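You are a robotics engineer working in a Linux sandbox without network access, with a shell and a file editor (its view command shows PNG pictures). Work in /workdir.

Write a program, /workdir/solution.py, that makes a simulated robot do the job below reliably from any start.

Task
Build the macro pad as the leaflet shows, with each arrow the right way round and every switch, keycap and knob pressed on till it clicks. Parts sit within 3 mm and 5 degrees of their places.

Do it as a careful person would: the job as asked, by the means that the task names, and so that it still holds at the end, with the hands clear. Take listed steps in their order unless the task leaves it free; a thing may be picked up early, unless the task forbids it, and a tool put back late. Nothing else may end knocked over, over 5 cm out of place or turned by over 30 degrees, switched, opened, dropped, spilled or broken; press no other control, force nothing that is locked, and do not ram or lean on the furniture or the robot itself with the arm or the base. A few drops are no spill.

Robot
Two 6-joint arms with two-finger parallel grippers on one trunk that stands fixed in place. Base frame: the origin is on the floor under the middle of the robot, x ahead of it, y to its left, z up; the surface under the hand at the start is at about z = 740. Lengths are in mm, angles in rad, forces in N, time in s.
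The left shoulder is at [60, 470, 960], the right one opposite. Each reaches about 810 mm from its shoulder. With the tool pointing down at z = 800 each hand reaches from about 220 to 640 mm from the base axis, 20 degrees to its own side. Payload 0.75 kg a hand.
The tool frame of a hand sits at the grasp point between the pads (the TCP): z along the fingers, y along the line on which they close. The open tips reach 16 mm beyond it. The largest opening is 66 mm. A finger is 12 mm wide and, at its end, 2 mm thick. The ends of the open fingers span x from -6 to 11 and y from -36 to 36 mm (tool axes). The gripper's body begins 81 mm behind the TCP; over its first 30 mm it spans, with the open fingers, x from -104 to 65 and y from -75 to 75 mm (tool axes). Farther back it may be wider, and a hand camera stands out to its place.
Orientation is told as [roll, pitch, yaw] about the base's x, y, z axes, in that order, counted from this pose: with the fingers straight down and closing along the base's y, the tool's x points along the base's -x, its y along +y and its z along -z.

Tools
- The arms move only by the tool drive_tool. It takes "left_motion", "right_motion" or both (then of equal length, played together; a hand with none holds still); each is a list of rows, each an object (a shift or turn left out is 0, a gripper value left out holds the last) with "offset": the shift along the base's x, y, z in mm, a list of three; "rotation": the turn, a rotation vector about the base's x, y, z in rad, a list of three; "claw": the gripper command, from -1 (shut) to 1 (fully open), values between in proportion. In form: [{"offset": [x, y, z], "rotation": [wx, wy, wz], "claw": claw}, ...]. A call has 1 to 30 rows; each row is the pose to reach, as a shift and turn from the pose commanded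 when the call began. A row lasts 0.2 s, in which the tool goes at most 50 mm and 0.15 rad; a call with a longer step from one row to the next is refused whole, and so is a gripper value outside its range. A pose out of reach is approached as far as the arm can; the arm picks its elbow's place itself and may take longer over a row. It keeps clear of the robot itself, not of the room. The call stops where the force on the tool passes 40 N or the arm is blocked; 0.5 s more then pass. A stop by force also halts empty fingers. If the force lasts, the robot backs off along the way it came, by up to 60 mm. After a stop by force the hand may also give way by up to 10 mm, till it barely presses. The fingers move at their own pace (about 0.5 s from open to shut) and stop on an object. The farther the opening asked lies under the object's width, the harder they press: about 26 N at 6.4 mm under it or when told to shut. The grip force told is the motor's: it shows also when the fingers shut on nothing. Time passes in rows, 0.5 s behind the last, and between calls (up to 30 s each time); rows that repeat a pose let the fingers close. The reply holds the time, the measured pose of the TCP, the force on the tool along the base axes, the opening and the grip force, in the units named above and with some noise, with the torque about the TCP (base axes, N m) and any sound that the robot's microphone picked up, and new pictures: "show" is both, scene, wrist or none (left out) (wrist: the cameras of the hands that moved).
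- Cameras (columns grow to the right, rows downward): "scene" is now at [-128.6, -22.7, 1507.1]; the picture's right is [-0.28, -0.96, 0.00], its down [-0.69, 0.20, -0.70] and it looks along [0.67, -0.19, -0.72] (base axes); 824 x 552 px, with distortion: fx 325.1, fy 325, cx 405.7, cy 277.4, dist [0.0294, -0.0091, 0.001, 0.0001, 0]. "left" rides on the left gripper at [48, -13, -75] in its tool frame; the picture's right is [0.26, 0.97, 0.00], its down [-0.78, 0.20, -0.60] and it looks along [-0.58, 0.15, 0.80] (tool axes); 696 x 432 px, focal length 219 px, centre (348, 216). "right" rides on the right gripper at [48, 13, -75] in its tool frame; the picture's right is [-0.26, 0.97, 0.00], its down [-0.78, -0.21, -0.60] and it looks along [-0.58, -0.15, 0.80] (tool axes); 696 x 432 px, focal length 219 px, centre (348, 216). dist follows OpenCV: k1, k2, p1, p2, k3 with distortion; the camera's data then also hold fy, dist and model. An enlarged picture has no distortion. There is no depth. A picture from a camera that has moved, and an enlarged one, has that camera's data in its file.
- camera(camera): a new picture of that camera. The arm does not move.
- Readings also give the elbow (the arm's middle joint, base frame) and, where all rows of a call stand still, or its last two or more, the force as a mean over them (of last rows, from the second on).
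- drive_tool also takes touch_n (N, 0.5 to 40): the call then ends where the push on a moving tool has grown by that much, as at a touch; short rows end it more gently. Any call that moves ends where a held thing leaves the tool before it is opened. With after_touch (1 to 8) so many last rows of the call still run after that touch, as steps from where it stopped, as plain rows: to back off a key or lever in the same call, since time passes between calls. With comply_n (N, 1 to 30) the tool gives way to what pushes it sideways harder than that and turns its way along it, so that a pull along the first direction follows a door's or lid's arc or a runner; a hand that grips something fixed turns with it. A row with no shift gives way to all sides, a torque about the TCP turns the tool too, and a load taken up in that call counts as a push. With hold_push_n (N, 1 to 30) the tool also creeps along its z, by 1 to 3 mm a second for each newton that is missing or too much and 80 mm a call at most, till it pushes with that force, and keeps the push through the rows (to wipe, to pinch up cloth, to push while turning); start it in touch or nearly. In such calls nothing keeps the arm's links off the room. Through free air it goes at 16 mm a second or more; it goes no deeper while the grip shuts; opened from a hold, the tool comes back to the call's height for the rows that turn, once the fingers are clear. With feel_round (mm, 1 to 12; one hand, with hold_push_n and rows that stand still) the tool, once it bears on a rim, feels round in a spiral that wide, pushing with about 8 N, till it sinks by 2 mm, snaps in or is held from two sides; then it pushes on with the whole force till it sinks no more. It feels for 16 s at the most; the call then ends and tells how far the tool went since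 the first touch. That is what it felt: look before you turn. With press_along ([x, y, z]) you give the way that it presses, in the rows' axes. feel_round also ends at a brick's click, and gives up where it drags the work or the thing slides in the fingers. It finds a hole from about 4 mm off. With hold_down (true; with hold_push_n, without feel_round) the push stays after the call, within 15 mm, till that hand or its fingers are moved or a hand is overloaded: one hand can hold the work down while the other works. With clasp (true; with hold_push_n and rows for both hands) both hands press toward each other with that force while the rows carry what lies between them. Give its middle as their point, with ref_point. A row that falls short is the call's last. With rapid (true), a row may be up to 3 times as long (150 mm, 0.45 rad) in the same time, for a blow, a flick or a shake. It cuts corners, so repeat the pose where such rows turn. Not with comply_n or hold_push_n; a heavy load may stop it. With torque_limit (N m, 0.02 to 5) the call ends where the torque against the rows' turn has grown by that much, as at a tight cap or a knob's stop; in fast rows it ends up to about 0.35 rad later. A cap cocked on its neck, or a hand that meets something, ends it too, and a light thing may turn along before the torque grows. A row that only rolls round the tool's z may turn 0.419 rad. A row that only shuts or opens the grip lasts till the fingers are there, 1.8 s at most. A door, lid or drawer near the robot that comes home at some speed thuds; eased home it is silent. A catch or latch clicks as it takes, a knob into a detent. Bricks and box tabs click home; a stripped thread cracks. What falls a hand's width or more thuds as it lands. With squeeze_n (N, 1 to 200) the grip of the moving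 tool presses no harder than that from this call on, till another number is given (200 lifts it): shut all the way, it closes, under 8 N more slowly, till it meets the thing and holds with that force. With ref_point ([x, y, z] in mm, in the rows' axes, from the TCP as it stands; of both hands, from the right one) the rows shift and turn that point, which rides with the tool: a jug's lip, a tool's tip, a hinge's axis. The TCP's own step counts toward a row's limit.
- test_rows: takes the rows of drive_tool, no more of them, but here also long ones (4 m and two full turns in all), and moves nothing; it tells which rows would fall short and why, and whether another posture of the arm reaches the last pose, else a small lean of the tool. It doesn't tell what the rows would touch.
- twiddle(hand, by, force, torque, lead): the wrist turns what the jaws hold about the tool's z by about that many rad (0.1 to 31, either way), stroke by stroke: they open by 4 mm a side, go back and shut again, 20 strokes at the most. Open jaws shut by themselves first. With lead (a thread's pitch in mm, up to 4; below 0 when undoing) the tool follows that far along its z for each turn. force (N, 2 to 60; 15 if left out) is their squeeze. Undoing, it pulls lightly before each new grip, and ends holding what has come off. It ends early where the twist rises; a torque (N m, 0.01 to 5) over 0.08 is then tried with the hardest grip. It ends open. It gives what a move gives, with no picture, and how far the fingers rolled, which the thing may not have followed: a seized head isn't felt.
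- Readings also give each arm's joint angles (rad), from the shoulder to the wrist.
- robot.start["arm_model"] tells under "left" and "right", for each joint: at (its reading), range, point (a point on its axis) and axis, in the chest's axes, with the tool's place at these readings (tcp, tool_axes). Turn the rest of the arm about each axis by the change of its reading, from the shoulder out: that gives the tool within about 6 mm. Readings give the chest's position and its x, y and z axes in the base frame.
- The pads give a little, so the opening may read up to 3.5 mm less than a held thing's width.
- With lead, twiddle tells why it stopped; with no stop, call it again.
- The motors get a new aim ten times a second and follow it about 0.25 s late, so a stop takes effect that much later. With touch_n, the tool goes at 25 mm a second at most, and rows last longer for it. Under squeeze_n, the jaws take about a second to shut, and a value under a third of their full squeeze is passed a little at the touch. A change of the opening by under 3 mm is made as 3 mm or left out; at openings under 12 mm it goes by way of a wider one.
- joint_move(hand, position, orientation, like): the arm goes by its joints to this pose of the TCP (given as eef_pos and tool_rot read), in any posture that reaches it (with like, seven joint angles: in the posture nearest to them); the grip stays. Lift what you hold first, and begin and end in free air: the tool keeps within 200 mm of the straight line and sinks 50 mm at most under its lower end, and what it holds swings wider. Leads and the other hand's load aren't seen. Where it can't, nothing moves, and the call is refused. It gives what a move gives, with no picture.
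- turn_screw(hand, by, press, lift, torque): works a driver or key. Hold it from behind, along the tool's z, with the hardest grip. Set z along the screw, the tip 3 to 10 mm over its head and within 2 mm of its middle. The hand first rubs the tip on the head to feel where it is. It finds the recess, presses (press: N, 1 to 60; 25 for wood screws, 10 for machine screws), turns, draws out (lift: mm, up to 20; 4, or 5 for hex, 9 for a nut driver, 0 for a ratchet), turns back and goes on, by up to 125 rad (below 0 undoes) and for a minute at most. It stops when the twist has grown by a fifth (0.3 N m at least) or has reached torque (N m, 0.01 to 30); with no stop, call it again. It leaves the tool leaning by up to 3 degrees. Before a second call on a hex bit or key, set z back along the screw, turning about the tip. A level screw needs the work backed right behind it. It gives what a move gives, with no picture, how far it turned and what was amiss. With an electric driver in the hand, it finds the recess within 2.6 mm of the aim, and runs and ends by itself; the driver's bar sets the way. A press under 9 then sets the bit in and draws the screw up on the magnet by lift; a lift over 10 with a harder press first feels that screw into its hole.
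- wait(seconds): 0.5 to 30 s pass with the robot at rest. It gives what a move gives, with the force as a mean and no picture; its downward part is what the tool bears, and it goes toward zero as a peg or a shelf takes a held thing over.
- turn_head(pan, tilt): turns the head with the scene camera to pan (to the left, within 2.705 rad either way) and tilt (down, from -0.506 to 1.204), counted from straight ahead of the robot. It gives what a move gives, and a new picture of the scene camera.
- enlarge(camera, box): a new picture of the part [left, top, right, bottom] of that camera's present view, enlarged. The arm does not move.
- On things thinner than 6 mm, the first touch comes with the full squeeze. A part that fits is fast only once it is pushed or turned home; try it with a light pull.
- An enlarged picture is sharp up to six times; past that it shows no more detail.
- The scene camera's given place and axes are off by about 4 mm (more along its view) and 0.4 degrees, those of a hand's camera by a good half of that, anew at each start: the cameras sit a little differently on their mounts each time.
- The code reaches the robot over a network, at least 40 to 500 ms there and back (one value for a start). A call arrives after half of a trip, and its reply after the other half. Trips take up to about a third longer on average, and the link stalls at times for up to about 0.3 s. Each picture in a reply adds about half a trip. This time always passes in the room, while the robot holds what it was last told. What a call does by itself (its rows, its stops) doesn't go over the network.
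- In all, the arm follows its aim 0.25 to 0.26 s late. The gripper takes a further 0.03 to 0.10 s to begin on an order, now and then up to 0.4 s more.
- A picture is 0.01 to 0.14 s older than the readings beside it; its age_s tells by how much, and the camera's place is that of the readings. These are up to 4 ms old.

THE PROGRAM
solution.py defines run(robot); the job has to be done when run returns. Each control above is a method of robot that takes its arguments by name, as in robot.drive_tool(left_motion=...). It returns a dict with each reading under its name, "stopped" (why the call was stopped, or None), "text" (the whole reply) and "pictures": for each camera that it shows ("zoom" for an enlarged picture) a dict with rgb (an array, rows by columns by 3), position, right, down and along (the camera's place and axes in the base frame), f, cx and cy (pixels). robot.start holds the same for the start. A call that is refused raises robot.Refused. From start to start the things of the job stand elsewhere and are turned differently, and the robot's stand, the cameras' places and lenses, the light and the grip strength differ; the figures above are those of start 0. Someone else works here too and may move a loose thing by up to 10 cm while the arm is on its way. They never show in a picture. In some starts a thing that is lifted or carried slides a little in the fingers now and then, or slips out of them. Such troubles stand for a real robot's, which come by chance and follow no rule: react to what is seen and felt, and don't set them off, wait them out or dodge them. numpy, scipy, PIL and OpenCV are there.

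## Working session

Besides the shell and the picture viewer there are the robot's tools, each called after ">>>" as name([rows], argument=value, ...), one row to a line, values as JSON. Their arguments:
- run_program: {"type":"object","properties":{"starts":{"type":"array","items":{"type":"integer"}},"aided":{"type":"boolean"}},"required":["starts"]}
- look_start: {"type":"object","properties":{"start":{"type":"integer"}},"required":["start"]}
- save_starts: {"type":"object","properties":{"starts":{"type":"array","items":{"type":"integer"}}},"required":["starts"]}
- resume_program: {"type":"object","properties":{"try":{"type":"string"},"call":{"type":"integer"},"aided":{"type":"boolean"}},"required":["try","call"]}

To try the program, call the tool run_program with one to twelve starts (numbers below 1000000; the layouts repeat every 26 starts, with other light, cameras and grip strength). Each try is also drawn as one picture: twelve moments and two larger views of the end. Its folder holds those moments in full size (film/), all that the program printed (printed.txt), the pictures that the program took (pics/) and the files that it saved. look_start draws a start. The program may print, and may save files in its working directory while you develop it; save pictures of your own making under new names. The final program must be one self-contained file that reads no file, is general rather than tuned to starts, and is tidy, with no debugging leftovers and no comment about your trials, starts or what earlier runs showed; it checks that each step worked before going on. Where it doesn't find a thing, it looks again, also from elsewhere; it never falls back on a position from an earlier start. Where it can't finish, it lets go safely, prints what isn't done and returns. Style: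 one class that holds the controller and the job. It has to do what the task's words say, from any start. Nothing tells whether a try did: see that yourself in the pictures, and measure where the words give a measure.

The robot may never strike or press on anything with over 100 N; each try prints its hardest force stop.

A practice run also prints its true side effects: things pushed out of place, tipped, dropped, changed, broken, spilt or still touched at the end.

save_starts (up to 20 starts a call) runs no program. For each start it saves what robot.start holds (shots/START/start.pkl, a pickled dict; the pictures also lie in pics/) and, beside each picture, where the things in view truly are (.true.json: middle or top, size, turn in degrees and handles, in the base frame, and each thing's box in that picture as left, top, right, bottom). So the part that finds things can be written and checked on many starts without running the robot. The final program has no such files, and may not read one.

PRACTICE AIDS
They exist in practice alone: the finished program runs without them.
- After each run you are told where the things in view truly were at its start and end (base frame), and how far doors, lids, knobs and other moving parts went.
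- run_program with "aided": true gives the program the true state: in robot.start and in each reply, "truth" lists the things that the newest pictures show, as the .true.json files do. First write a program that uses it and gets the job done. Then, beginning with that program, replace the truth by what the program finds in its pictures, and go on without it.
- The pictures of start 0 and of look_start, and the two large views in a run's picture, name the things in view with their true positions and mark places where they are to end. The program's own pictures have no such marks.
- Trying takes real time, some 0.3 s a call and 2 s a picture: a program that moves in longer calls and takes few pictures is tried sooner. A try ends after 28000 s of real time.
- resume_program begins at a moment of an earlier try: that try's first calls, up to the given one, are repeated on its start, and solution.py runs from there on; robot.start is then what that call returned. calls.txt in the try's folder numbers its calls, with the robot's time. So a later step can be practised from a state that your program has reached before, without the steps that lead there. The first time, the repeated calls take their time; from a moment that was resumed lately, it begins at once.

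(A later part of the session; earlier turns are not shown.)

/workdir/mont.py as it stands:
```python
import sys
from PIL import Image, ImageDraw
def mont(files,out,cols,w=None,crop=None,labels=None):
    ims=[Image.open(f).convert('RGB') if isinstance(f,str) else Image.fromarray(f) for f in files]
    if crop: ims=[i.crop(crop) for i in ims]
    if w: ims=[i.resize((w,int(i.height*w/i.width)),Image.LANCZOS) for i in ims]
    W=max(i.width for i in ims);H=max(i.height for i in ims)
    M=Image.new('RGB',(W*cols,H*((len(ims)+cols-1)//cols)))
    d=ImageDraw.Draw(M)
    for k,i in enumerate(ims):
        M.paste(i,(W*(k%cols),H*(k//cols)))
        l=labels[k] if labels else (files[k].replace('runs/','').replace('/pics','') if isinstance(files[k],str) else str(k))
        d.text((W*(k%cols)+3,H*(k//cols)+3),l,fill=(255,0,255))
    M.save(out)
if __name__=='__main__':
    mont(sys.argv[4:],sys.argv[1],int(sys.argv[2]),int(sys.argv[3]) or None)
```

```bash
cd /workdir && grep -vE '^\s+(drv|rel|fit|adopt)' runs/041_start118/log.txt | cut -c1-230 | sed -n 1,110p
```

```text
[11 10s] survey missing []
   fingers True [ 3.02 -0.81 -0.8 ]
   fingers True [-0.37  0.55  3.26]
[34 66s] survey missing []
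   errors [ 0.5  0.4 -0.5 -1.7 -0.4  4.6 -0.1 -0.1] -0.6
   errors [-0.2  0.3 -0.4  0.5  0.  -2.  -0.   0.1] 0.3
[34 66s] station 51.8 stay [90.] pad [466. -16.] -84 cpu 5
[34 66s] take case left  tool tilt 0.3 lean 0.0 cost 51.8 at [466. -16. 739.] -84 tilt 0 stop (array([404., -48.]), -117)
[44 100s] take board right  tool tilt 0.42 lean -0.01 cost 6.2 at [580. -53. 739.] 119 tilt 2 stop None
PLAN {16, 8, 2, 14}
[58 142s] DROP board 0.77 [451. -80. 837.]
[60 146s] MISHAP the board has slipped out
[60 146s] RECOVER
[70 154s] survey missing []
[70 154s] take board right  tool tilt 0.0 lean 0.0 cost 0.3 at [414. -54. 755.] -37 tilt 0 stop None
[72 170s] laid board [-0.8 10.9  8.5 -1.1  0.7 78.4] False
    load [-0.   0.2 -0.2 -0.6  0.6 -0.7]  
    load [ 0.   0.1 -0.3 -0.6  0.6 -0.6]  
[89 205s] laid board [ 0.2  0.7 -0.6  0.4 -0.1 -0.1] True
[97 212s] survey missing []
[97 212s] take plate right  tool tilt 0.15 lean -0.0 cost 1.1 at [310. -45. 755.] -107 tilt 0 stop None
    load [-0.5 -0.   0.1  0.1 -0.2 -0. ]  
    load [-0.6  0.1  0.  -0.3 -0.2  0. ]  
[114 253s] laid plate [-0.2 -0.   0.1  0.2 -0.1 -0.1] True
[122 261s] survey missing []
[122 261s] station 33.2 stay [37.2] pad [401. -49.] -115 cpu 3
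[122 261s] take case right  tool tilt 0.15 lean -0.0 cost 33.2 at [401. -49. 740.] -115 tilt 0 stop (array([411., -21.]), -62)
[133 296s] take switch left  tool tilt 0.15 lean -0.0 cost 0.7 at [403. 204. 740.] 26 tilt 0 stop None
[141 318s] DROP switch 1 [407.  23. 813.]
[143 321s] MISHAP the switch has slipped out
[143 321s] RECOVER
[153 330s] survey missing ['switch']
     spot 156 switch [405.  25. 767.] [(0.39, 153, 110, '', [408.0, 26.0, 764.0]), (0.34, 185, 164, '', [402.0, 25.0, 767.0]), (0.32, 186, 161, '', [403.0, 25.0, 766.0])]
     spot 159 switch [408.  26. 764.] [(0.59, 151, 120, '', [407.0, 25.0, 763.0]), (0.5, 150, 137, '', [407.0, 24.0, 764.0]), (0.46, 159, 94, '', [408.0, 26.0, 765.0])]
[159 362s] inspect switch [405.  25. 767.] False False true ([408.0, 24.0, 764.0], 106, -69.0)
     spot 162 switch [362.  12. 748.] [(0.0, 0, 0, 'R', [387.0, 13.0, 746.0]), (0.0, 0, 80, 'R', [364.0, 21.0, 748.0]), (0.0, 0, 80, 'R', [389.0, 7.0, 748.0])]
[162 378s] inspect switch [362.  12. 748.] False False true ([408.0, 24.0, 764.0], 106, -69.0)
     spot 167 switch [408. -86. 748.] [(0.45, 82, 156, '', [413.0, -93.0, 748.0]), (0.39, 88, 138, '', [413.0, -93.0, 748.0]), (0.35, 114, 167, '', [413.0, -94.0, 747.0])]
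     spot 169 switch [413. -93. 748.] [(0.29, 103, 139, '', [412.0, -94.0, 746.0]), (0.27, 100, 0, 'R', [413.0, -94.0, 746.0]), (0.29, 61, 86, '', [412.0, -94.0, 746.0])]
[169 408s] inspect switch [408. -86. 748.] False False true ([408.0, 24.0, 764.0], 106, -69.0)
     spot 173 switch [409. 154. 746.] [(0.67, 245, 1, 'R', [409.0, 154.0, 746.0]), (0.57, 213, 174, '', [409.0, 154.0, 746.0]), (0.4, 182, 152, '', [410.0, 154.0, 743.0])]
[173 426s] inspect switch [409. 154. 746.] True ([409.0, 154.0, 746.0], 0) true ([408.0, 152.0, 748.0], 0, -125.0)
[173 426s] take switch left  tool tilt 0.15 lean 0.0 cost 0.4 at [409. 154. 740.] 55 tilt 0 stop None
    load [-0.5  0.   0.4  0.1 -0.1 -0.1]  
[182 447s] feel switch span 531 q [ 0.94  0.84  1.21  0.06  0.95 -0.28] tilt 0.15 ()
   !! 189 None heard: snap
[189 466s] pressed switch True
     spot 195 switch [491.  82. 746.] [(0.72, 243, 0, 'R', [492.0, 83.0, 746.0]), (0.62, 211, 176, '', [492.0, 83.0, 745.0]), (0.46, 181, 151, '', [492.0, 82.0, 742.0])]
[195 478s] inspect switch [491.  82. 746.] True ([491.0, 83.0, 746.0], 0) true ([490.0, 79.0, 748.0], 0, -94.0)
[195 478s] take switch left  tool tilt 0.15 lean 0.0 cost 1.7 at [491.  83. 740.] -4 tilt 0 stop None
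    load [-0.9  0.1  0.7 -0.6 -0.2 -0.3]  
[206 507s] feel switch span 534 q [ 0.89  0.85  1.18  0.08  0.97 -0.34] tilt 0.15 ()
    load [-0.7  0.1 -0.  -0.6  0.6 -0. ]  
[218 532s] feel switch span 531 q [ 0.88  0.85  1.2   0.09  0.94 -0.34] tilt 0.17 ()
    load [-0.6 -0.1 -0.1  0.1  1.2 -0. ]  
[230 556s] feel switch span 529 q [ 0.89  0.84  1.22  0.08  0.92 -0.33] tilt 0.17 ()
[239 579s] MISHAP the switch does not find its seat
[239 579s] RECOVER
[249 588s] survey missing ['switch']
[249 588s] free spot [396. 168. 740.] tilt 1
     spot 256 switch [436. 448. 748.] [(0.46, 282, 14, '', [447.0, 456.0, 756.0]), (0.43, 213, 156, '', [442.0, 467.0, 754.0]), (0.41, 208, 130, '', [447.0, 455.0, 752.0])]
     spot 258 switch [447. 456. 756.] [(0.43, 208, 120, '', [461.0, 468.0, 765.0]), (0.4, 207, 176, '', [457.0, 464.0, 767.0]), (0.36, 282, 37, '', [464.0, 471.0, 763.0])]
[258 618s] inspect switch [436. 448. 748.] False False true ([395.0, 167.0, 748.0], 0, -145.0)
     spot 261 switch [372.  78. 748.] [(0.45, 195, 165, '', [383.0, 79.0, 754.0])]
     spot 263 switch [383.  79. 754.] [(0.28, 189, 80, 'R', [384.0, 92.0, 748.0]), (0.27, 269, 22, '', [384.0, 86.0, 750.0]), (0.11, 189, 80, 'R', [385.0, 90.0, 748.0])]
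[263 638s] inspect switch [372.  78. 748.] False False true ([384.0, 76.0, 748.0], 0, -97.0)
     spot 265 switch [512. 138. 748.] []
[265 651s] inspect switch [512. 138. 748.] False False true ([524.0, 133.0, 748.0], 0, -116.0)
     spot 267 switch [397. 169. 746.] [(0.74, 244, 1, 'R', [396.0, 169.0, 746.0]), (0.6, 215, 180, '', [396.0, 169.0, 746.0]), (0.42, 183, 157, '', [397.0, 169.0, 743.0])]
[267 659s] inspect switch [397. 169. 746.] True ([396.0, 169.0, 746.0], 0) true ([395.0, 167.0, 748.0], 0, -145.0)
[267 659s] take switch left  tool tilt 0.15 lean 0.0 cost 0.5 at [396. 169. 740.] -55 tilt 0 stop None
    load [-0.2 -0.1  0.1  0.6 -0.6 -0.3]  
[275 678s] feel switch span 536 q [ 0.89  0.86  1.17  0.05  0.98 -0.31] tilt 0.14 ()
    load [ 0.4 -0.  -0.4 -0.   2.8 -0.3]  
[287 702s] feel switch span 524 q [ 0.89  0.82  1.25  0.09  0.88 -0.34] tilt 0.2 ()
    load [ 0.3 -0.  -0.3 -0.1  2.9 -0.2]  
[299 727s] feel switch span 523 q [ 0.88  0.82  1.25  0.09  0.88 -0.35] tilt 0.2 ()
[308 750s] MISHAP the switch does not find its seat
[308 750s] RECOVER
[318 758s] survey missing ['switch']
[318 758s] free spot [428. 184. 740.] tilt 3
     spot 325 switch [582. 472. 748.] [(0.13, 242, 0, 'R', [599.0, 480.0, 746.0]), (0.07, 211, 80, 'R', [601.0, 481.0, 748.0]), (0.1, 190, 80, 'R', [566.0, 482.0, 748.0])]
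[325 785s] inspect switch [582. 472. 748.] False False true ([424.0, 187.0, 748.0], 0, -111.0)
     spot 328 switch [401.  25. 767.] [(0.36, 147, 80, 'R', [408.0, 26.0, 767.0]), (0.33, 161, 102, 'R', [405.0, 25.0, 767.0]), (0.33, 148, 66, '', [408.0, 26.0, 767.0])]
     spot 331 switch [408.  26. 767.] [(0.59, 113, 132, '', [403.0, 26.0, 760.0]), (0.52, 140, 143, '', [402.0, 26.0, 761.0]), (0.58, 100, 144, '', [403.0, 25.0, 760.0])]
[331 815s] inspect switch [401.  25. 767.] True ([405.0, 25.0, 764.0], 81) true ([406.0, 26.0, 762.0], 79, -64.0)
[331 815s] take switch left ROUGH tool tilt 0.45 lean -0.0 cost 15.9 at [400.  23. 763.] 29 tilt 81 stop None
[337 842s] free spot [390. 144. 742.] tilt 16
     spot 345 switch [427. 188. 746.] [(0.66, 244, 0, 'R', [426.0, 190.0, 746.0]), (0.55, 215, 175, '', [426.0, 190.0, 747.0]), (0.52, 215, 162, '', [426.0, 190.0, 747.0])]
[345 865s] inspect switch [427. 188. 746.] True ([426.0, 190.0, 746.0], 0) true ([424.0, 187.0, 748.0], 0, -111.0)
[345 865s] take switch left  tool tilt 0.15 lean 0.0 cost 0.5 at [426. 190. 740.] -111 tilt 0 stop None
    load [ 0.  -0.1 -0.3 -0.  -0.6 -0.2]  
[353 886s] MISHAP the case is not where it was
[353 886s] RECOVER
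[363 896s] survey missing ['case', 'switch']
[363 896s] free spot [444. 208. 740.] tilt 1
     spot 371 switch [582. 472. 748.] [(0.15, 263, 0, 'R', [600.0, 485.0, 746.0]), (0.13, 213, 80, 'R', [601.0, 481.0, 748.0]), (0.09, 181, 80, 'R', [602.0, 476.0, 748.0])]
[371 925s] inspect switch [582. 472. 748.] False False true ([442.0, 208.0, 748.0], 0, -54.0)
     spot 373 switch [434. 418. 748.] [(0.46, 284, 14, '', [446.0, 421.0, 757.0]), (0.46, 188, 103, 'R', [447.0, 441.0, 748.0]), (0.42, 309, 5, '', [445.0, 421.0, 758.0])]
     spot 375 switch [446. 421. 757.] [(0.48, 203, 177, '', [454.0, 418.0, 759.0]), (0.43, 211, 165, '', [447.0, 418.0, 759.0]), (0.39, 265, 7, '', [449.0, 418.0, 760.0])]
[375 939s] inspect switch [434. 418. 748.] False False true ([442.0, 208.0, 748.0], 0, -54.0)
     spot 378 switch [368.  -6. 748.] [(0.3, 284, 87, '', [376.0, -13.0, 753.0]), (0.14, 261, 0, 'R', [373.0, -17.0, 746.0]), (0.16, 197, 81, 'R', [376.0, -15.0, 748.0])]
[378 952s] inspect switch [368.  -6. 748.] False False true ([384.0, 76.0, 748.0], 0, -97.0)
[387 964s] survey missing ['case', 'switch']
     spot 397 switch [432. 202. 748.] []
[397 1005s] inspect switch [432. 202. 748.] False False true ([442.0, 208.0, 748.0], 0, -54.0)
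     spot 400 switch [358.  16. 748.] [(0.31, 181, 90, 'R', [363.0, 15.0, 767.0]), (0.36, 51, 102, 'R', [361.0, 18.0, 748.0]), (0.25, 89, 80, 'R', [357.0, 26.0, 748.0])]
[400 1017s] inspect switch [358.  16. 748.] False False true ([384.0, 76.0, 748.0], 0, -97.0)
     spot 402 switch [582. 472. 748.] [(0.18, 266, 0, 'R', [585.0, 480.0, 746.0]), (0.14, 203, 80, 'R', [583.0, 477.0, 748.0]), (0.11, 208, 80, 'R', [582.0, 479.0, 748.0])]
[402 1028s] inspect switch [582. 472. 748.] False False true ([442.0, 208.0, 748.0], 0, -54.0)
```

View /workdir/runs/041_start118/film.png

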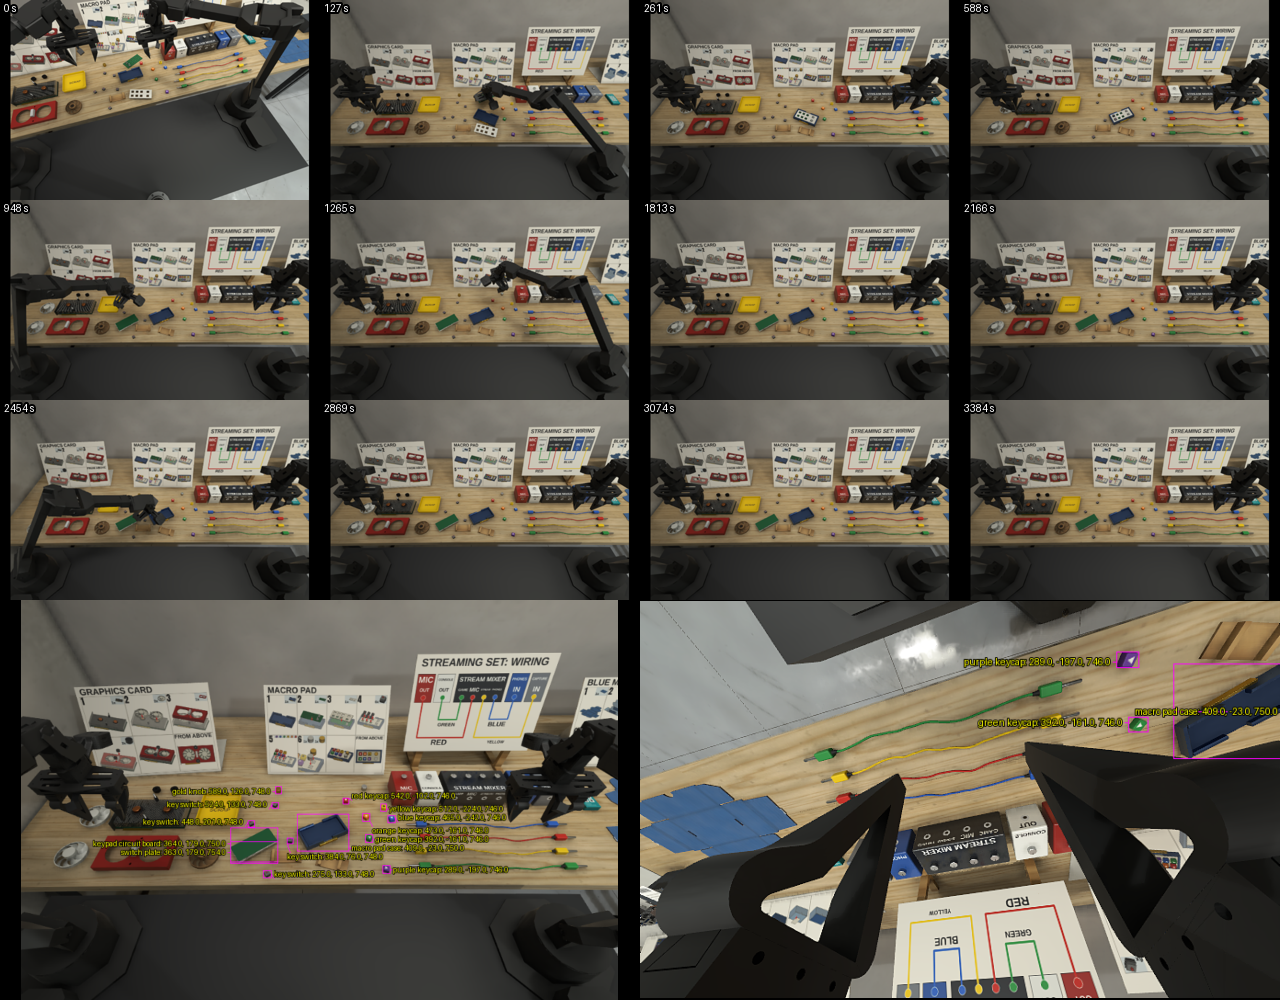

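```bash
cd /workdir && awk '/^\[331 815s\] take/,/^\[345 865s\] inspect/' runs/041_start118/log.txt | cut -c1-200; echo; grep -vE '^\s+(drv|rel|fit|adopt)' runs/041_start109/log.txt | cut -c1-200 | sed -n 1,50p
```

```text
[331 815s] take switch left ROUGH tool tilt 0.45 lean -0.0 cost 15.9 at [400.  23. 763.] 29 tilt 81 stop None
      drv 332 [-0.7 -0.4  0.5  0.2 -0.3 -0.3] F [3.7 1.  1.4] o 64.0
      drv 333 [ 0.5  0.3 -1.6 -0.1 -0.   0.1] F [ 1.3 -0.5  0.9] o 34.0
     fit 334 120 0.47 261 [ 0.6  0.5  0.3  0.2  0.3 -1.2] sd [2.3 2.3 0.8 0.9 1.  3.5]
      drv 335 [-0.4 -0.1 -1.2 -0.1 -0.   0. ] F [ 0.5 -1.4  0.8] o 34.0
      drv 336 [-0.6 -0.2 -0.8 -0.2  0.1 -0. ] F [ 1.3 -0.7  2. ] o 34.0
      drv 337 [-0.4 -0.2 -1.4 -0.2  0.2  0. ] F [ 1.8 -1.2  5.2] o 14.2
[337 842s] free spot [390. 144. 742.] tilt 16
      drv 339 [ 6.4 -1.4  8.6 -1.  -0.1  0.9] F [-1.6  3.3 11.9] o 14.5
      drv 340 [11.3  2.7  8.6 -1.3 -0.5  1.7] F [ 1.3  3.4 14.1] o 14.5
      drv 341 [ 0.3  0.7 -0.8  0.1 -0.1 -0.2] F [ 1.8 -0.7 -1.9] o 14.5
      drv 342 [ 0.5  0.8 -0.6  0.1 -0.1 -0.2] F [ 3.7 -1.1 -3.2] o 19.5
      drv 343 [-0.9  2.1 -4.7  0.5  0.2 -0. ] F [ 3.5 -2.7 -1.3] o 19.5
      drv 344 [-0.7  0.8 -2.8  0.3  0.2 -0.4] F [ 0.9 -1.1  0.8] o 65.7
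     spot 345 switch [427. 188. 746.] [(0.66, 244, 0, 'R', [426.0, 190.0, 746.0]), (0.55, 215, 175, '', [426.0, 190.0, 747.0]), (0.52, 215, 162, '', [426.0, 190.0, 747.0])]
[345 865s] inspect switch [427. 188. 746.] True ([426.0, 190.0, 746.0], 0) true ([424.0, 187.0, 748.0], 0, -111.0)

[11 10s] survey missing []
   fingers True [-2.01 -1.22 -3.93]
   fingers True [-3.28  0.27  1.4 ]
[34 66s] survey missing []
   errors [ 0.8  0.1 -1.  -1.6 -0.4 -4.3 -0.3  0. ] -0.2
   errors [-0.5  0.7 -0.4  2.2  0.1  0.3  0.1  0.2] 0.4
[34 66s] station 59.6 stay [114.8] pad [553.  70.] -85 cpu 5
[34 66s] take switch left  tool tilt 0.0 lean -0.0 cost 4.4 at [472. 178. 740.] 29 tilt 0 stop (array([524., 248.]), -34)
    load [-2.   0.1  0.7 -0.5  3.3  0.1]  
[45 106s] take case left  tool tilt 0.3 lean 0.0 cost 59.6 at [553.  69. 738.] -85 tilt 0 stop (array([468., 151.]), 19)
[56 128s] take board left  tool tilt 0.17 lean 0.15 cost 0.9 at [342. 146. 744.] -111 tilt 16 stop None
PLAN {1, 10, 7, 15}
    load [ 0.6  0.6  0.3  0.2 -0.  -0.2]  
[66 152s] MISHAP the case is not where it was
[66 152s] RECOVER
[76 162s] survey missing []
    load [ 0.4  0.6  0.4  0.3 -0.1 -0.2]  
    load [ 0.4  0.5  0.3  0.3 -0.  -0.2]  
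[90 197s] MISHAP the case is not where it was
[90 197s] RECOVER
[100 207s] survey missing []
[100 207s] take board left  tool tilt 0.01 lean -0.0 cost 37.0 at [468. 152. 751.] 17 tilt 1 stop None
[103 222s] laid board [ 0.1  0.3 -1.1  0.4  1.7 -0.4] False
    load [-0.4 -0.3  0.2 -0.3  0.5 -0.2]  
    load [-0.4 -0.3  0.3 -0.2  0.4 -0.2]  
[120 255s] laid board [ 0.3 -0.  -1.7  0.8  1.5 -0.6] False
[128 262s] survey missing []
[128 262s] station 60.5 stay [42.3] pad [468. 151.] 18 cpu 3
[128 262s] take board left  tool tilt 0.01 lean -0.0 cost 36.9 at [468. 151. 751.] 18 tilt 1 stop None
[131 280s] laid board [ 0.1 -0.1 -1.6  0.6  1.5 -0.4] False
    load [-0.3 -0.3  0.  -0.2  0.4 -0.3]  
    load [-0.3 -0.3  0.1 -0.2  0.3 -0.3]  
[146 308s] laid board [ 0.5 -0.2 -1.5  0.5  1.  -0.4] False
[154 315s] survey missing []
[154 315s] take board left  tool tilt 0.01 lean -0.0 cost 4.3 at [466. 151. 753.] 19 tilt 1 stop None
[157 330s] laid board [ 0.4  0.2 -0.5  0.7  0.1 -0.3] True
[157 330s] take plate left  tool tilt 0.15 lean 0.0 cost 1.5 at [305. -48. 755.] -86 tilt 0 stop None
[163 346s] DROP plate 0.36 [352. -15. 807.]
[165 349s] MISHAP the plate has slipped out
[165 349s] RECOVER
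[175 358s] survey missing []
[175 358s] take plate left  tool tilt 0.32 lean -0.28 cost 5.1 at [348. -11. 749.] -62 tilt 16 stop None
    load [-1.9  0.  -0.4 -0.  -0.2  0.3]  
    load [-1.9  0.  -0.5  0.1 -0.1  0.3]  
[197 414s] laid plate [ 1.2  0.1 -0.6 -0.2  1.  -0.1] True
[205 421s] survey missing []
[205 421s] station 45.5 stay [41.2] pad [467. 150.] 18 cpu 3
[205 421s] take switch left  tool tilt 0.0 lean 0.0 cost 0.1 at [423. 235. 740.] 5 tilt 0 stop None
    load [-0.7 -0.   0.3  0.   0.8 -0.1]  
[214 450s] feel switch span 512 q [ 0.61  0.78  1.33  0.09  1.06 -0.58] tilt 0.02 ()
```

```bash
cd /workdir && cat src/e_scene.py src/f_plan.py
```

```text
# ---------------------------------------------------------------- finding things on the bench

BENCH_CORNER, BENCH_CELLS, CELL = np.array([220.0, -480.0]), (340, 480), 2.0
RESTING_TILTS = {"switch": (0, 1.4, 1.57, 1.78, 2.55, np.pi), "cap": (0, 1.69, np.pi), "knob": (0, 1.55, np.pi)}


def bench_points(cells, height):
    cells = np.asarray(cells, float)
    return np.concatenate([BENCH_CORNER + CELL * cells, np.full(cells.shape[:-1] + (1,), height)], -1)


def bench_cells(points):
    cells = np.clip(np.rint((points[..., :2] - BENCH_CORNER) / CELL), 0, np.subtract(BENCH_CELLS, 1)).astype(int)
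    return cells[..., 0], cells[..., 1]


def bench_pixels(view, height):
    return project(view, bench_points(np.moveaxis(np.indices(BENCH_CELLS), 0, -1), height)).astype(np.float32)


def disc(radius):
    return cv2.getStructuringElement(cv2.MORPH_ELLIPSE, (2 * round(radius / CELL) + 1,) * 2)


def grown(mask, radius):
    return cv2.dilate(mask.astype(np.uint8), disc(radius)) > 0


def share_within(mask, radius, beyond=0):
    """For each cell, the share of the mask in a disc or a ring round it."""
    window = disc(radius).astype(np.float32)
    if beyond:
        window -= np.pad(disc(beyond), (len(window) - len(disc(beyond))) // 2)
    return cv2.filter2D(mask.astype(np.float32), -1, window / window.sum(), borderType=cv2.BORDER_CONSTANT)


def bench_map(view, height):
    """A view laid out from above on a level: its tints, its brightness against the wood's, and where it shows wood."""
    pixels = bench_pixels(view, height)
    logs = cv2.remap(cue_image(view, 0, 1.3), pixels, None, cv2.INTER_LINEAR)
    seen = inside(view, pixels, 2) & (logs[..., 1] > 2.7)
    tint = logs[..., ::2] - logs[..., 1:2]
    wooden = seen & (norm(tint - (0.15, -0.26)) < 0.15)
    offset, light = tint - np.median(tint[wooden], 0), logs[..., 1] - np.median(logs[wooden, 1])
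    wooden = seen & (offset[..., 1] > -0.3) & (offset[..., 1] < 0.14) & (np.abs(offset[..., 0]) < 0.2) & (light > -0.9)
    redness = share_within(np.where(wooden, offset @ (1, 0.45), 0), 6) / np.maximum(share_within(wooden, 6), 0.3)
    return Record(tint=tint, light=light, seen=seen, wood=wooden, bare=wooden & (redness < 0.035), height=height)


def tinted(bench, name, radius):
    return bench.seen & (norm(bench.tint - TINTS[name]) < radius)


def peaks_of(bench, merit, least, count, apart):
    peaks = []
    while len(peaks) < count and merit.max() > least:
        row, column = np.unravel_index(merit.argmax(), merit.shape)
        peaks.append((bench_points((row, column), bench.height), merit.max()))
        cv2.circle(merit, (int(column), int(row)), int(apart / CELL), 0, -1)
    return peaks


def small_merits(bench, thing, upright):
    """How much of a small part's colours shows round each cell; an upright switch shows its red stem."""
    grey = tinted(bench, "grey", 0.14) & (bench.light < 0.2) & ~bench.wood
    stems = cv2.dilate(share_within(bench.seen & (bench.tint[..., 0] > 0.42) & (bench.tint[..., 1] > -0.45), 4), disc(6))
    if thing.kind == "switch":
        return share_within(grey, 8) * np.minimum(8 * stems, 1) if upright else share_within(bench.seen & (bench.light < -0.7) & ~tinted(bench, "case", 0.2), 8)
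    if thing.name == "silver":
        return share_within(grey, 8) * (stems < 0.03)
    return share_within(tinted(bench, thing.name, 0.3), 8)


def small_leads(bench, thing, known):
    """Places where an upright small part's colours show, with bare bench or known things round them."""
    apart = share_within(bench.wood | known, 26, 18) > 0.65
    return peaks_of(bench, small_merits(bench, thing, True) * apart * ~known, 0.3, 12, 14)


def stray_leads(bench, thing, known, near):
    """Small patches of a part's colours, wherever they lie; those near a place come first."""
    merit = small_merits(bench, thing, False) * ~known
    merit = np.maximum(merit - 2 * share_within(merit > 0.3, 26, 18), 0)
    distance = norm(bench_points(np.moveaxis(np.indices(BENCH_CELLS), 0, -1), 0)[..., :2] - near[:2])
    return peaks_of(bench, merit * (merit > 0.2) / (1 + distance / 150), 0, 8, 24)


def large_leads(bench, thing):
    """Middles and directions at which a large part's outline holds its colour, and what lies round it does not."""
    if thing.kind == "plate":
        mask = tinted(bench, "grey", 0.12) & (bench.light > 0.1)
    else:
        mask = tinted(bench, thing.kind, 0.24)
    window, yaws, merits = CELL * (np.moveaxis(np.indices((101, 101)), 0, -1) - 50), np.arange(24) * np.pi / 24, []
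    for yaw in yaws:
        depth = np.min(thing.boxes[0, 3:5] - np.abs(window @ flat(0, 0, 0, yaw)[:2, :2]), -1)
        within, around = (depth > 0) & ((depth < 8) | (thing.kind != "case")), np.abs(depth + 14) < 4
        weights = within / within.sum() - 2 * around / around.sum()
        merits.append(cv2.filter2D(mask.astype(np.float32), -1, weights, borderType=cv2.BORDER_CONSTANT))
    best, merit = yaws[np.argmax(merits, 0)], np.max(merits, 0)
    peaks = peaks_of(bench, merit, max(0.6 * merit.max(), 0.15), 12, 36)
    return [(place, best[bench_cells(place)]) for place, _ in peaks]


def fit_on_level(view, shape, starts, reach, spread, keep):
    """The best fit near any of some poses, all of one height, that may be `reach` mm off."""
    scale, height = view.f / norm(starts[0][:3, 3] - view.frame[:3, 3]), starts[0][2, 3]
    results = [Record(frame=starts[0], score=0.0)]
    for start in search(view, shape, starts, reach * scale, int(1 + reach * scale / 15), keep):
        start[:3, 3] = on_level(view, project(view, start[:3, 3]), height)
        results.append(fit([view], shape, start, spread, (8, 5, 3) if reach * scale > 15 else (5, 3)))
    return max(results, key=lambda found: found.score)


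def fit_small(view, thing, place, merit):
    """The best sighting of a small part at a lead of some merit."""
    starts = [flat(*place[:2], TABLE, yaw) for yaw in np.arange(0, 2 * np.pi / thing.symmetry - 0.01, np.pi / 8)]
    part = cropped(view, place + block(50, 50, -10, 10), 8)
    found = fit_on_level(part, thing.shape, starts, 7, [5, 5, 0.1, 0.002, 0.002, 0.3], 6)
    found.score *= min(1.0, 0.3 + merit)
    return found


def evidence(found):
    """How much speaks for a fit: edges that match, the less so if one of the part's colours is lacking."""
    return max(found.score - 0.25, 0) * found.count * (0.4 if found.lacking else 1)


def fit_stray(view, thing, place, levels):
    """The likeliest ways in which a small part lies near a place: as it can rest on some levels, or any way."""
    def turned(tilt, heading, spin=0.0):
        return flat(*place, heading) @ pose(turn=(0, tilt, 0)) @ flat(*-thing.boxes[0, :3], spin)

    results, reach = [], 20 * view.f / norm(place - view.frame[:3, 3])
    for level, tilt in itertools.product(levels, RESTING_TILTS[thing.kind]):
        height = level + turned(tilt, 0)[2, 3] - apply(turned(tilt, 0), thing.shape.corners)[:, 2].min()
        starts = [turned(tilt, heading) for heading in np.arange(24) * np.pi / 12]
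        for start in search(view, thing.shape, [raised(start, height - start[2, 3]) for start in starts], reach, 3, 4):
            start[:3, 3] = on_level(view, project(view, start[:3, 3]), height)
            results.append(fit([view], thing.shape, start, [4, 4, 0.4, 0.02, 0.02, 0.2], (10, 6, 3)))
            results[-1].resting = True
    for tilt in np.linspace(0, np.pi, 9):
        starts = [turned(tilt, heading, spin) for spin in np.arange(1 if thing.kind == "knob" else 4) * np.pi / 8
                  for heading in np.linspace(0, 2 * np.pi, max(round(16 * np.sin(tilt)), 4), endpoint=False)]
        for start in search(view, thing.shape, starts, reach, 3, 3):
            results.append(fit([view], thing.shape, start, [4, 4, 4, 0.2, 0.2, 0.2], (12, 8, 5, 3)))
            results[-1].resting = False
    kept = []
    for found in sorted(results, key=lambda found: -evidence(found) * (1.5 if found.resting else 1)):
        if all(norm(gap(found.frame, other.frame)[:3]) > 5 or found.frame[:3, 2] @ other.frame[:3, 2] < 0.97 for other in kept):
            kept.append(found)
    return kept


def fit_large(view, thing, place, yaw):
    """The best sighting at a lead of the case, which stands on the bench, or of a part that may lie on something."""
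    if thing.kind == "case":
        spread = [9, 9, 0.1, 0.002, 0.002, 0.1]
        starts = [flat(*place[:2], TABLE, yaw + skew) for skew in np.linspace(-0.2, 0.2, 9)]
    else:
        spread = [9, 9, 5, 0.2, 0.2, 0.1]
        starts = [flat(*place, yaw + skew) @ pose(turn=(roll, pitch, 0))
                  for skew in np.linspace(-0.16, 0.16, 5) for roll in (-0.3, 0, 0.3) for pitch in (-0.18, 0, 0.18)]
    part = cropped(view, place + block(190, 190, -15, 25), 8)
    return max((fit_on_level(part, thing.shape, [start @ flat(0, 0, 0, turn) for start in starts], 16, spread, 4)
                for turn in (0, np.pi)), key=lambda found: found.score)


def distinct(sightings):
    """The sightings that are not of the same thing, the best first."""
    kept = []
    for found in sorted(sightings, key=lambda found: -found.score):
        if all(norm(gap(found.frame, other.frame)[:3]) > 12 for other in kept):
            kept.append(found)
    return kept


def covered(view, height, bodies):
    """The cells of a level that these bodies (sets of points) hide in a view, with a margin."""
    mask = np.zeros(view.rgb.shape[:2], np.uint8)
    for points in bodies:
        cv2.fillConvexPoly(mask, cv2.convexHull(project(view, points).astype(np.int32)), 1)
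    return cv2.remap(mask, bench_pixels(view, height), None, cv2.INTER_NEAREST) > 0


def clutter_of(bench, known, eye):
    """A guess at the height of all that is neither bare bench nor a part, from how much of the bench it hides."""
    other = (~bench.bare & ~grown(known, 4)).astype(np.uint8)
    wooden = cv2.morphologyEx(other & bench.wood, cv2.MORPH_OPEN, disc(4))
    other = cv2.morphologyEx(cv2.morphologyEx(other & ~bench.wood, cv2.MORPH_OPEN, np.ones((2, 2))), cv2.MORPH_CLOSE, disc(4))
    other, cells = other > 0, np.moveaxis(np.indices(BENCH_CELLS), 0, -1)
    solid, utmost = other & bench.seen, np.zeros(BENCH_CELLS)
    for height in range(5, 200, 5):
        ray = bench_points(cells, TABLE + height) - eye
        solid &= (other & bench.seen)[bench_cells(eye + ray * (eye[2] - TABLE) / (eye[2] - TABLE - height))]
        utmost += 5 * solid
    runs = np.cumsum((~other).ravel("F") | (np.arange(other.size) % len(other) == 0)).reshape(other.shape, order="F")
    peaks = np.zeros(runs.max() + 1)
    np.maximum.at(peaks, runs, utmost)
    heights = np.maximum(np.minimum(0.5 * peaks[runs], utmost), 12) * other
    return np.maximum(heights, 18 * grown(wooden, 10)).astype(np.float32)


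# ---------------------------------------------------------------- grasps, reach and room

TILTS = 0.15 * np.arange(-6, 5)
DETOUR, OUT_OF_REACH = 4.0, 1000.0
HAND_BODY = np.array([(side * (35 - 0.2 * abs(y)), y, -81) for side in (1, -1) for y in range(-75, 76, 25)]
                     + [(x, y, z) for x, z in ((45, -71), (65, -78), (-58, -81), (-81, -81), (-104, -81)) for y in (-28, 0, 28)])


def grasp_pose(x, y, z, yaw, tilt, lean=0.0):
    """The tool's pose with the spot between its fingertips at a place; it tilts about the line on which they close."""
    return flat(x, y, z, yaw) @ pose(turn=(0, tilt, 0)) @ pose(turn=(lean, 0, 0)) @ DOWNWARD @ flat(-3, 0, 2.5 - FINGERTIP)


def grasps_at(places, low):
    """Poses of the tool on a part for each place (x, y, yaw) and each tilt, the fingertips' lowest corner at `low`."""
    return np.array([[grasp_pose(x, y, low + 4.6 * abs(np.sin(tilt)) + 2.5 * np.cos(tilt), yaw, tilt) for tilt in TILTS]
                     for x, y, yaw in places])


def all_round(count, x=0.0, y=0.0):
    return [(x, y, yaw) for yaw in np.arange(count) * 2 * np.pi / count]


def kind(boxes, widths, grasps, scores, symmetry=1, drop=0.0, lean=0.0):
    """Boxes are given as middle, half size and rounding; `widths` are the part's at its grasps and the least opening
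    that a grip on it can read; `scores` are what a sighting needs from afar and from close by. A part that snaps on
    is tipped by `lean` to find its seat, and then sinks by `drop`."""
    return dict(boxes=np.array(boxes, float), width=widths[0], least=widths[1], grasps=grasps, far_score=scores[0],
                near_score=scores[1], symmetry=symmetry, drop=drop, lean=lean)


CASE_WALLS = [place for side in (1, -1) for turn in (0, np.pi)
              for place in ((side * 65.8, 0, turn + np.pi / 2), (-23, side * 31.8, turn))]
SHAFTS = all_round(12, *KNOB_SPOTS["gold"]) + all_round(12, *KNOB_SPOTS["silver"])
KINDS = {
    "case": kind([(0, 0, 10.3, 69.3, 35.3, 10.3, 0), (0, -37, 6, 30, 3, 6, 0)], (7, 3.5), grasps_at(CASE_WALLS, 14.4),
                 (0.36, 0.44)),
    "board": kind([(0, 0, 1, 62, 28, 1, 0), (40, 0, 9.3, 6, 19.5, 9.3, 0)], (6, 3), grasps_at(SHAFTS, 9.6), (0.42, 0.52)),
    "plate": kind([(0, 0, 2.5, 62, 28, 2.5, 0)], (56, 50), grasps_at(all_round(2), 0.6), (0.45, 0.55)),
    "switch": kind([(0, 0, 5.8, 7.3, 7.3, 5.8, 0)], (13.5, 8), grasps_at(all_round(4), 7.0), (0.45, 0.42), 4, 5.0, 0.14),
    "cap": kind([(0, 0, 5.6, 8.5, 8.5, 5.6, 2.4)], (18, 8.5), grasps_at(all_round(4), 2.6), (0.5, 0.48), 4, 2.9, 0.14),
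    "knob": kind([(0, 0, 7.8, 9.5, 9.5, 7.8, 9.5)], (19, 13), grasps_at(all_round(16), 4.5), (0.44, 0.36), 16, 10.0, 0.3),
}
SLANTS = np.array(list(itertools.product(np.arange(48) * np.pi / 24, TILTS, (0, -0.15, 0.15, -0.3, 0.3))))
SLANTED_TOOLS = np.array([grasp_pose(0, 0, 0, *slant) for slant in SLANTS])
TILTED_TOOLS = np.array([grasp_pose(0, 0, 0, 0, tilt) for tilt in TILTS])
RIGHTING = 15.0


def strain(arm, tools, lean=0.0, caution=1.0):
    """How awkward poses are for an arm: stretched out, with the wrist straight, or rolled near its stop."""
    upper, lower, hand = arm.links
    along, closing, tip = tools[..., :3, 2], tools[..., :3, 1], tools[..., :3, 3] - arm.shoulder
    cost = 0.0
    for angle in {0.0, lean}:
        outward = tip * [1, 1, 0] / norm(tip[..., :2])[..., None]
        ahead = np.sum(along * outward, -1, keepdims=True)
        pointing = along + (np.cos(angle) - 1) * (ahead * outward + along * UP) \
            + np.sin(angle) * (ahead * UP - along[..., 2:] * outward)
        wrist = tip - hand * pointing
        span = norm(wrist)
        fall = np.arcsin(wrist[..., 2] / span) - np.arccos(np.minimum((lower ** 2 + span ** 2 - upper ** 2) / (2 * lower * span), 1))
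        forearm = wrist * [1, 1, 0] * (np.cos(fall) / norm(wrist[..., :2]))[..., None] + np.sin(fall)[..., None] * UP
        hinge = np.cross(forearm, pointing)
        pitch = np.arctan2(norm(hinge), np.sum(forearm * pointing, -1))
        roll, twist = (np.arccos(np.clip(np.sum(hinge * axis, -1) / np.maximum(norm(hinge), 1e-6), -1, 1))
                       for axis in (closing, np.cross(UP, outward)))
        spare = upper + lower - span
        awkward = np.maximum((80 - spare) / 30, 0) ** 2 + np.maximum((0.65 - pitch) / 0.18, 0) ** 2 + (roll / 3) ** 2
        possible = (spare > 8 + 8 * caution) & (span > 230) & (pitch > 0.2 + 0.12 * caution) \
            & (roll < 2.95 - 0.12 * caution) & (twist < 2.0)
        cost = np.maximum(cost, np.where(possible, awkward, OUT_OF_REACH))
    return cost


def hand_points(opening):
    """Points on the fingers and, last, on the gripper's body, in the tool frame."""
    fingers = [(x, side * (opening / 2 + depth), FINGERTIP - up) for side in (1, -1) for up in (0, 5, 10, 16, 24, 34, 46, 66)
               for x in np.linspace(-1.4 - 0.35 * up, 8.5 + 0.28 * up, 3) for depth in (0.1 * up, 1.4 + 0.4 * up)]
    return np.r_[fingers, HAND_BODY]


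def distance_to(points, boxes):
    """From points to the nearest of some boxes."""
    rounding = boxes[:, 6]
    beyond = np.abs(points[..., None, :] - boxes[:, :3]) - boxes[:, 3:6] + rounding[:, None] * [1, 1, 0]
    sideways = norm(np.maximum(beyond[..., :2], 0)) - rounding
    return np.hypot(np.maximum(sideways, 0), np.maximum(beyond[..., 2], 0)).min(-1)


def crowding(tools, opening, things, clutter):
    """How near the hand comes to things, to other clutter and, with its body, to the bench."""
    points = apply_each(tools, hand_points(opening))
    clear = np.minimum(points[..., -len(HAND_BODY):, 2].min(-1) - TABLE - 14, 9)
    for thing in things:
        clear = np.minimum(clear, distance_to(apply(inverse(thing.frame), points), thing.boxes).min(-1))
    cost = 3 * np.maximum((6 - clear) / 4, 0) ** 2 + 30 * (clear < 0.4)
    for radius, weight in ((0, 8), (6, 2), (14, 0.7)):
        heights = cv2.dilate(clutter, disc(radius))[bench_cells(points)]
        intrusion = np.where(heights > 0, TABLE + heights + 2 + radius / 2 - points[..., 2], 0).max(-1)
        cost = cost + weight * np.clip(intrusion / 10, 0, 4)
    return cost


def middle_of(thing, frame):
    return apply(frame, thing.boxes[0, :3])


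def footprint(boxes):
    """Points all over the ground plan of some boxes."""
    return np.array([(x + a, y + b, 0) for x, y, _, long, wide, _, _ in boxes
                     for a in np.linspace(-long, long, int(long / 5) + 2) for b in np.linspace(-wide, wide, int(wide / 5) + 2)])


def room_map(things, clutter, front):
    """For each cell of the bench, the distance to the nearest thing, clutter or the bench's front."""
    taken = (clutter > 0).astype(np.uint8)
    taken[:int((front - BENCH_CORNER[0]) / CELL)] = 1
    for thing in things:
        rows, columns = bench_cells(apply(thing.frame, footprint(thing.boxes)))
        cv2.fillConvexPoly(taken, cv2.convexHull(np.c_[columns, rows].astype(np.int32)), 1)
    return CELL * cv2.distanceTransform(1 - taken, cv2.DIST_L2, 5)


def level_frames(places, yaws):
    frames = np.tile(np.eye(4), (len(places), 1, 1))
    frames[:, :3, :3] = Rotation.from_rotvec(np.outer(yaws, UP)).as_matrix()
    frames[:, :3, 3] = places
    return frames
```

```bash
cd /workdir && awk '/^\[45 106s\] take/,/^\[157 330s\] laid/' runs/041_start109/log.txt | grep -vE 'drv|rel|adopt' | cut -c1-170; cat tmp/fm.py; python3 tmp/fm.py 041 109:55 109:66 109:90 109:103 109:120 109:157
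```

```text
[45 106s] take case left  tool tilt 0.3 lean 0.0 cost 59.6 at [553.  69. 738.] -85 tilt 0 stop (array([468., 151.]), 19)
     fit 47 86 0.44 796 [ 5.4 -2.9  5.5 -0.3  0.4  0.1] sd [2.4 2.4 1.2 0.3 0.4 1.2]
     fit 56 86 0.5 635 [-2.2 -0.7 -2.  -0.3  0.9 -0.8] sd [6.  6.  0.9 0.3 0.3 6.3]
[56 128s] take board left  tool tilt 0.17 lean 0.15 cost 0.9 at [342. 146. 744.] -111 tilt 16 stop None
     fit 58 112 0.7 704 [ 4.5 -1.   3.4 -0.1  1.7  0.6] sd [3.2 2.5 4.6 2.4 2.4 1.2]
PLAN {1, 10, 7, 15}
     fit 65 112 0.65 634 [-0.7 -0.5 -0.2 -0.  -0.2  0.2] sd [0.5 1.2 0.8 1.7 0.9 0.9]
     fit 65 112 0.66 633 [-0.8 -0.4 -0.4 -0.  -0.2  0.2] sd [ 1.1  5.7  3.8 11.2  3.4  5.7]
    load [ 0.6  0.6  0.3  0.2 -0.  -0.2]  
     fit 66 86 0.41 922 [ 1.9 -4.6 -2.5 -0.1 -0.1 -0.7] sd [2.4 2.4 1.  0.3 0.3 1.2]
[66 152s] MISHAP the case is not where it was
[66 152s] RECOVER
[76 162s] survey missing []
     fit 78 112 0.66 627 [-0.7 -0.3 -0.3 -0.  -0.3  0.3] sd [0.5 1.2 0.8 1.7 0.9 0.9]
     fit 78 112 0.66 627 [-0.8 -0.3 -0.5  0.  -0.2  0.3] sd [ 1.2  5.7  3.8 11.2  3.5  5.7]
    load [ 0.4  0.6  0.4  0.3 -0.1 -0.2]  
     fit 79 86 0.44 906 [ 3.1 -5.2 -0.7 -0.2  0.5  0.7] sd [2.4 2.4 1.  0.3 0.3 1.2]
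     fit 81 112 0.66 630 [-0.6 -0.4 -0.2 -0.  -0.3  0.3] sd [0.5 1.2 0.8 1.7 0.9 0.9]
     fit 81 112 0.67 627 [-0.7 -0.3 -0.3 -0.  -0.2  0.3] sd [ 1.1  5.7  3.8 11.2  3.4  5.7]
    load [ 0.4  0.5  0.3  0.3 -0.  -0.2]  
     fit 89 112 0.56 574 [-3.6 -0.8  0.2 -1.4  1.9 -1.2] sd [2.7 2.8 2.1 2.3 1.7 1.6]
     fit 90 86 0.41 831 [-1.4  1.3 -0.4 -0.4 -0.4 -0.9] sd [2.3 2.3 0.8 0.3 0.3 1.2]
[90 197s] MISHAP the case is not where it was
[90 197s] RECOVER
[100 207s] survey missing []
[100 207s] take board left  tool tilt 0.01 lean -0.0 cost 37.0 at [468. 152. 751.] 17 tilt 1 stop None
     fit 102 112 0.62 440 [ 1.8 -3.8  0.8 -0.8  1.5  0.1] sd [3.8 2.5 4.9 2.4 2.4 1.2]
     fit 103 86 0.46 684 [ 1.3 -3.4  1.6 -0.6  0.7  0.4] sd [2.4 2.3 0.8 0.3 0.3 1.2]
[103 222s] laid board [ 0.1  0.3 -1.1  0.4  1.7 -0.4] False
     fit 108 112 0.65 552 [ 0.1 -0.4 -0.2  0.5  0.2  0.2] sd [0.9 0.9 0.8 1.3 1.4 0.9]
     fit 108 112 0.65 552 [ 0.1 -0.5 -0.2  0.5  0.2  0.2] sd [3.8 4.3 3.8 7.9 8.6 5.7]
    load [-0.4 -0.3  0.2 -0.3  0.5 -0.2]  
     fit 109 86 0.51 564 [-0.1 -0.1  0.7  0.1 -0.3 -0.6] sd [2.3 2.3 0.8 0.3 0.3 1.2]
     fit 111 112 0.68 552 [ 0.1 -0.5 -0.3  0.4  0.1  0.2] sd [0.9 0.9 0.8 1.3 1.4 0.9]
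     fit 111 112 0.69 553 [ 0.1 -0.5 -0.4  0.4  0.2  0.2] sd [3.7 4.4 3.8 8.  8.5 5.7]
    load [-0.4 -0.3  0.3 -0.2  0.4 -0.2]  
     fit 119 112 0.67 242 [-0.9 -1.5 -2.  -0.2  1.8  0.6] sd [2.6 2.7 2.1 2.3 1.7 1.6]
     fit 120 86 0.48 662 [-1.   0.  -0.7 -0.3  0.3  1.2] sd [2.3 2.3 0.7 0.3 0.3 1.2]
[120 255s] laid board [ 0.3 -0.  -1.7  0.8  1.5 -0.6] False
[128 262s] survey missing []
[128 262s] station 60.5 stay [42.3] pad [468. 151.] 18 cpu 3
[128 262s] take board left  tool tilt 0.01 lean -0.0 cost 36.9 at [468. 151. 751.] 18 tilt 1 stop None
     fit 130 112 0.65 413 [ 1.8 -3.1 -0.2 -0.6  1.3 -0. ] sd [3.8 2.5 4.9 2.4 2.4 1.2]
     fit 131 86 0.47 687 [ 1.5 -2.4  0.9 -0.6  0.5  0.2] sd [2.3 2.3 0.7 0.3 0.3 1.2]
[131 280s] laid board [ 0.1 -0.1 -1.6  0.6  1.5 -0.4] False
     fit 136 112 0.65 545 [ 0.  -0.4 -0.   0.5  0.2  0.3] sd [0.9 0.9 0.8 1.3 1.4 0.9]
     fit 136 112 0.65 544 [ 0.  -0.4  0.   0.5  0.1  0.3] sd [3.8 4.2 3.8 7.8 8.7 5.7]
    load [-0.3 -0.3  0.  -0.2  0.4 -0.3]  
     fit 137 86 0.51 567 [ 0.1 -0.3  0.7  0.1 -0.2 -0.6] sd [2.3 2.3 0.8 0.3 0.3 1.2]
     fit 139 112 0.68 547 [ 0.  -0.5 -0.1  0.3  0.1  0.3] sd [0.9 0.9 0.8 1.3 1.4 0.9]
     fit 139 112 0.68 547 [ 0.  -0.5 -0.2  0.3  0.1  0.3] sd [3.8 4.3 3.8 7.9 8.6 5.7]
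    load [-0.3 -0.3  0.1 -0.2  0.3 -0.3]  
     fit 145 112 0.64 258 [-0.9 -1.7 -1.3 -0.2  1.3  1.1] sd [2.6 2.6 2.1 2.3 1.7 1.6]
     fit 146 86 0.48 644 [-0.9  0.2 -0.8 -0.3  0.3  1.1] sd [2.3 2.3 0.7 0.3 0.3 1.2]
[146 308s] laid board [ 0.5 -0.2 -1.5  0.5  1.  -0.4] False
[154 315s] survey missing []
[154 315s] take board left  tool tilt 0.01 lean -0.0 cost 4.3 at [466. 151. 753.] 19 tilt 1 stop None
     fit 156 112 0.62 394 [ 2.8 -1.4 -1.4  0.4 -0.3  0.3] sd [3.8 2.4 4.9 2.4 2.4 1.2]
     fit 157 86 0.49 440 [ 1.4 -1.6  0.1 -0.2  0.2  0.6] sd [2.3 2.3 0.7 0.3 0.3 1.2]
[157 330s] laid board [ 0.4  0.2 -0.5  0.7  0.1 -0.3] True
import sys,os
run=sys.argv[1];fs=[]
for a in sys.argv[2:]:
    p=a.split(':');fs.append(f'runs/{run}_start{p[0]}/fit_{int(p[1]):04d}_{p[2] if len(p)>2 else 0}.jpg')
os.system('python3 mont.py tmp/m.png %d %d '%((3,560) if len(fs)>4 else (2,696))+' '.join(fs))Traceback (most recent call last):
  File "/workdir/mont.py", line 16, in <module>
    mont(sys.argv[4:],sys.argv[1],int(sys.argv[2]),int(sys.argv[3]) or None)
    ~~~~^^^^^^^^^^^^^^^^^^^^^^^^^^^^^^^^^^^^^^^^^^^^^^^^^^^^^^^^^^^^^^^^^^^^
  File "/workdir/mont.py", line 4, in mont
    ims=[Image.open(f).convert('RGB') if isinstance(f,str) else Image.fromarray(f) for f in files]
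         ~~~~~~~~~~^^^
    fp = builtins.open(filename, "rb")
FileNotFoundError: [Errno 2] No such file or directory: 'runs/041_start109/fit_0055_0.jpg'
```

View /workdir/tmp/m.png

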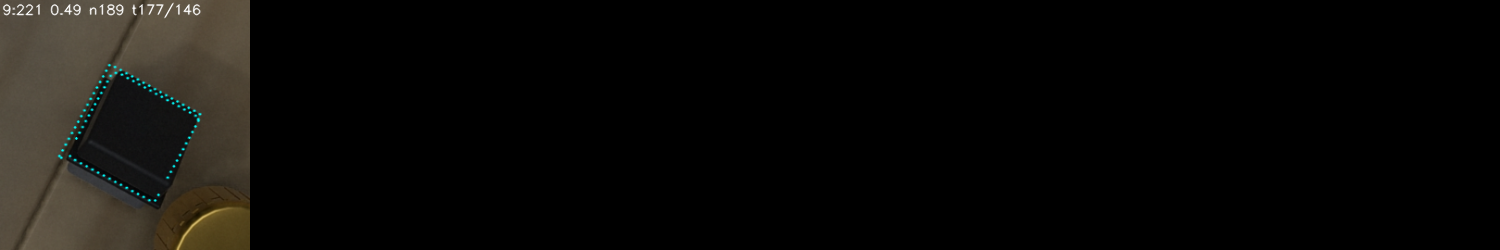

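```bash
cd /workdir && python3 tmp/fm.py 041 109:47 109:66 109:90 109:103 109:119 109:120
```

```text
(no output)
```

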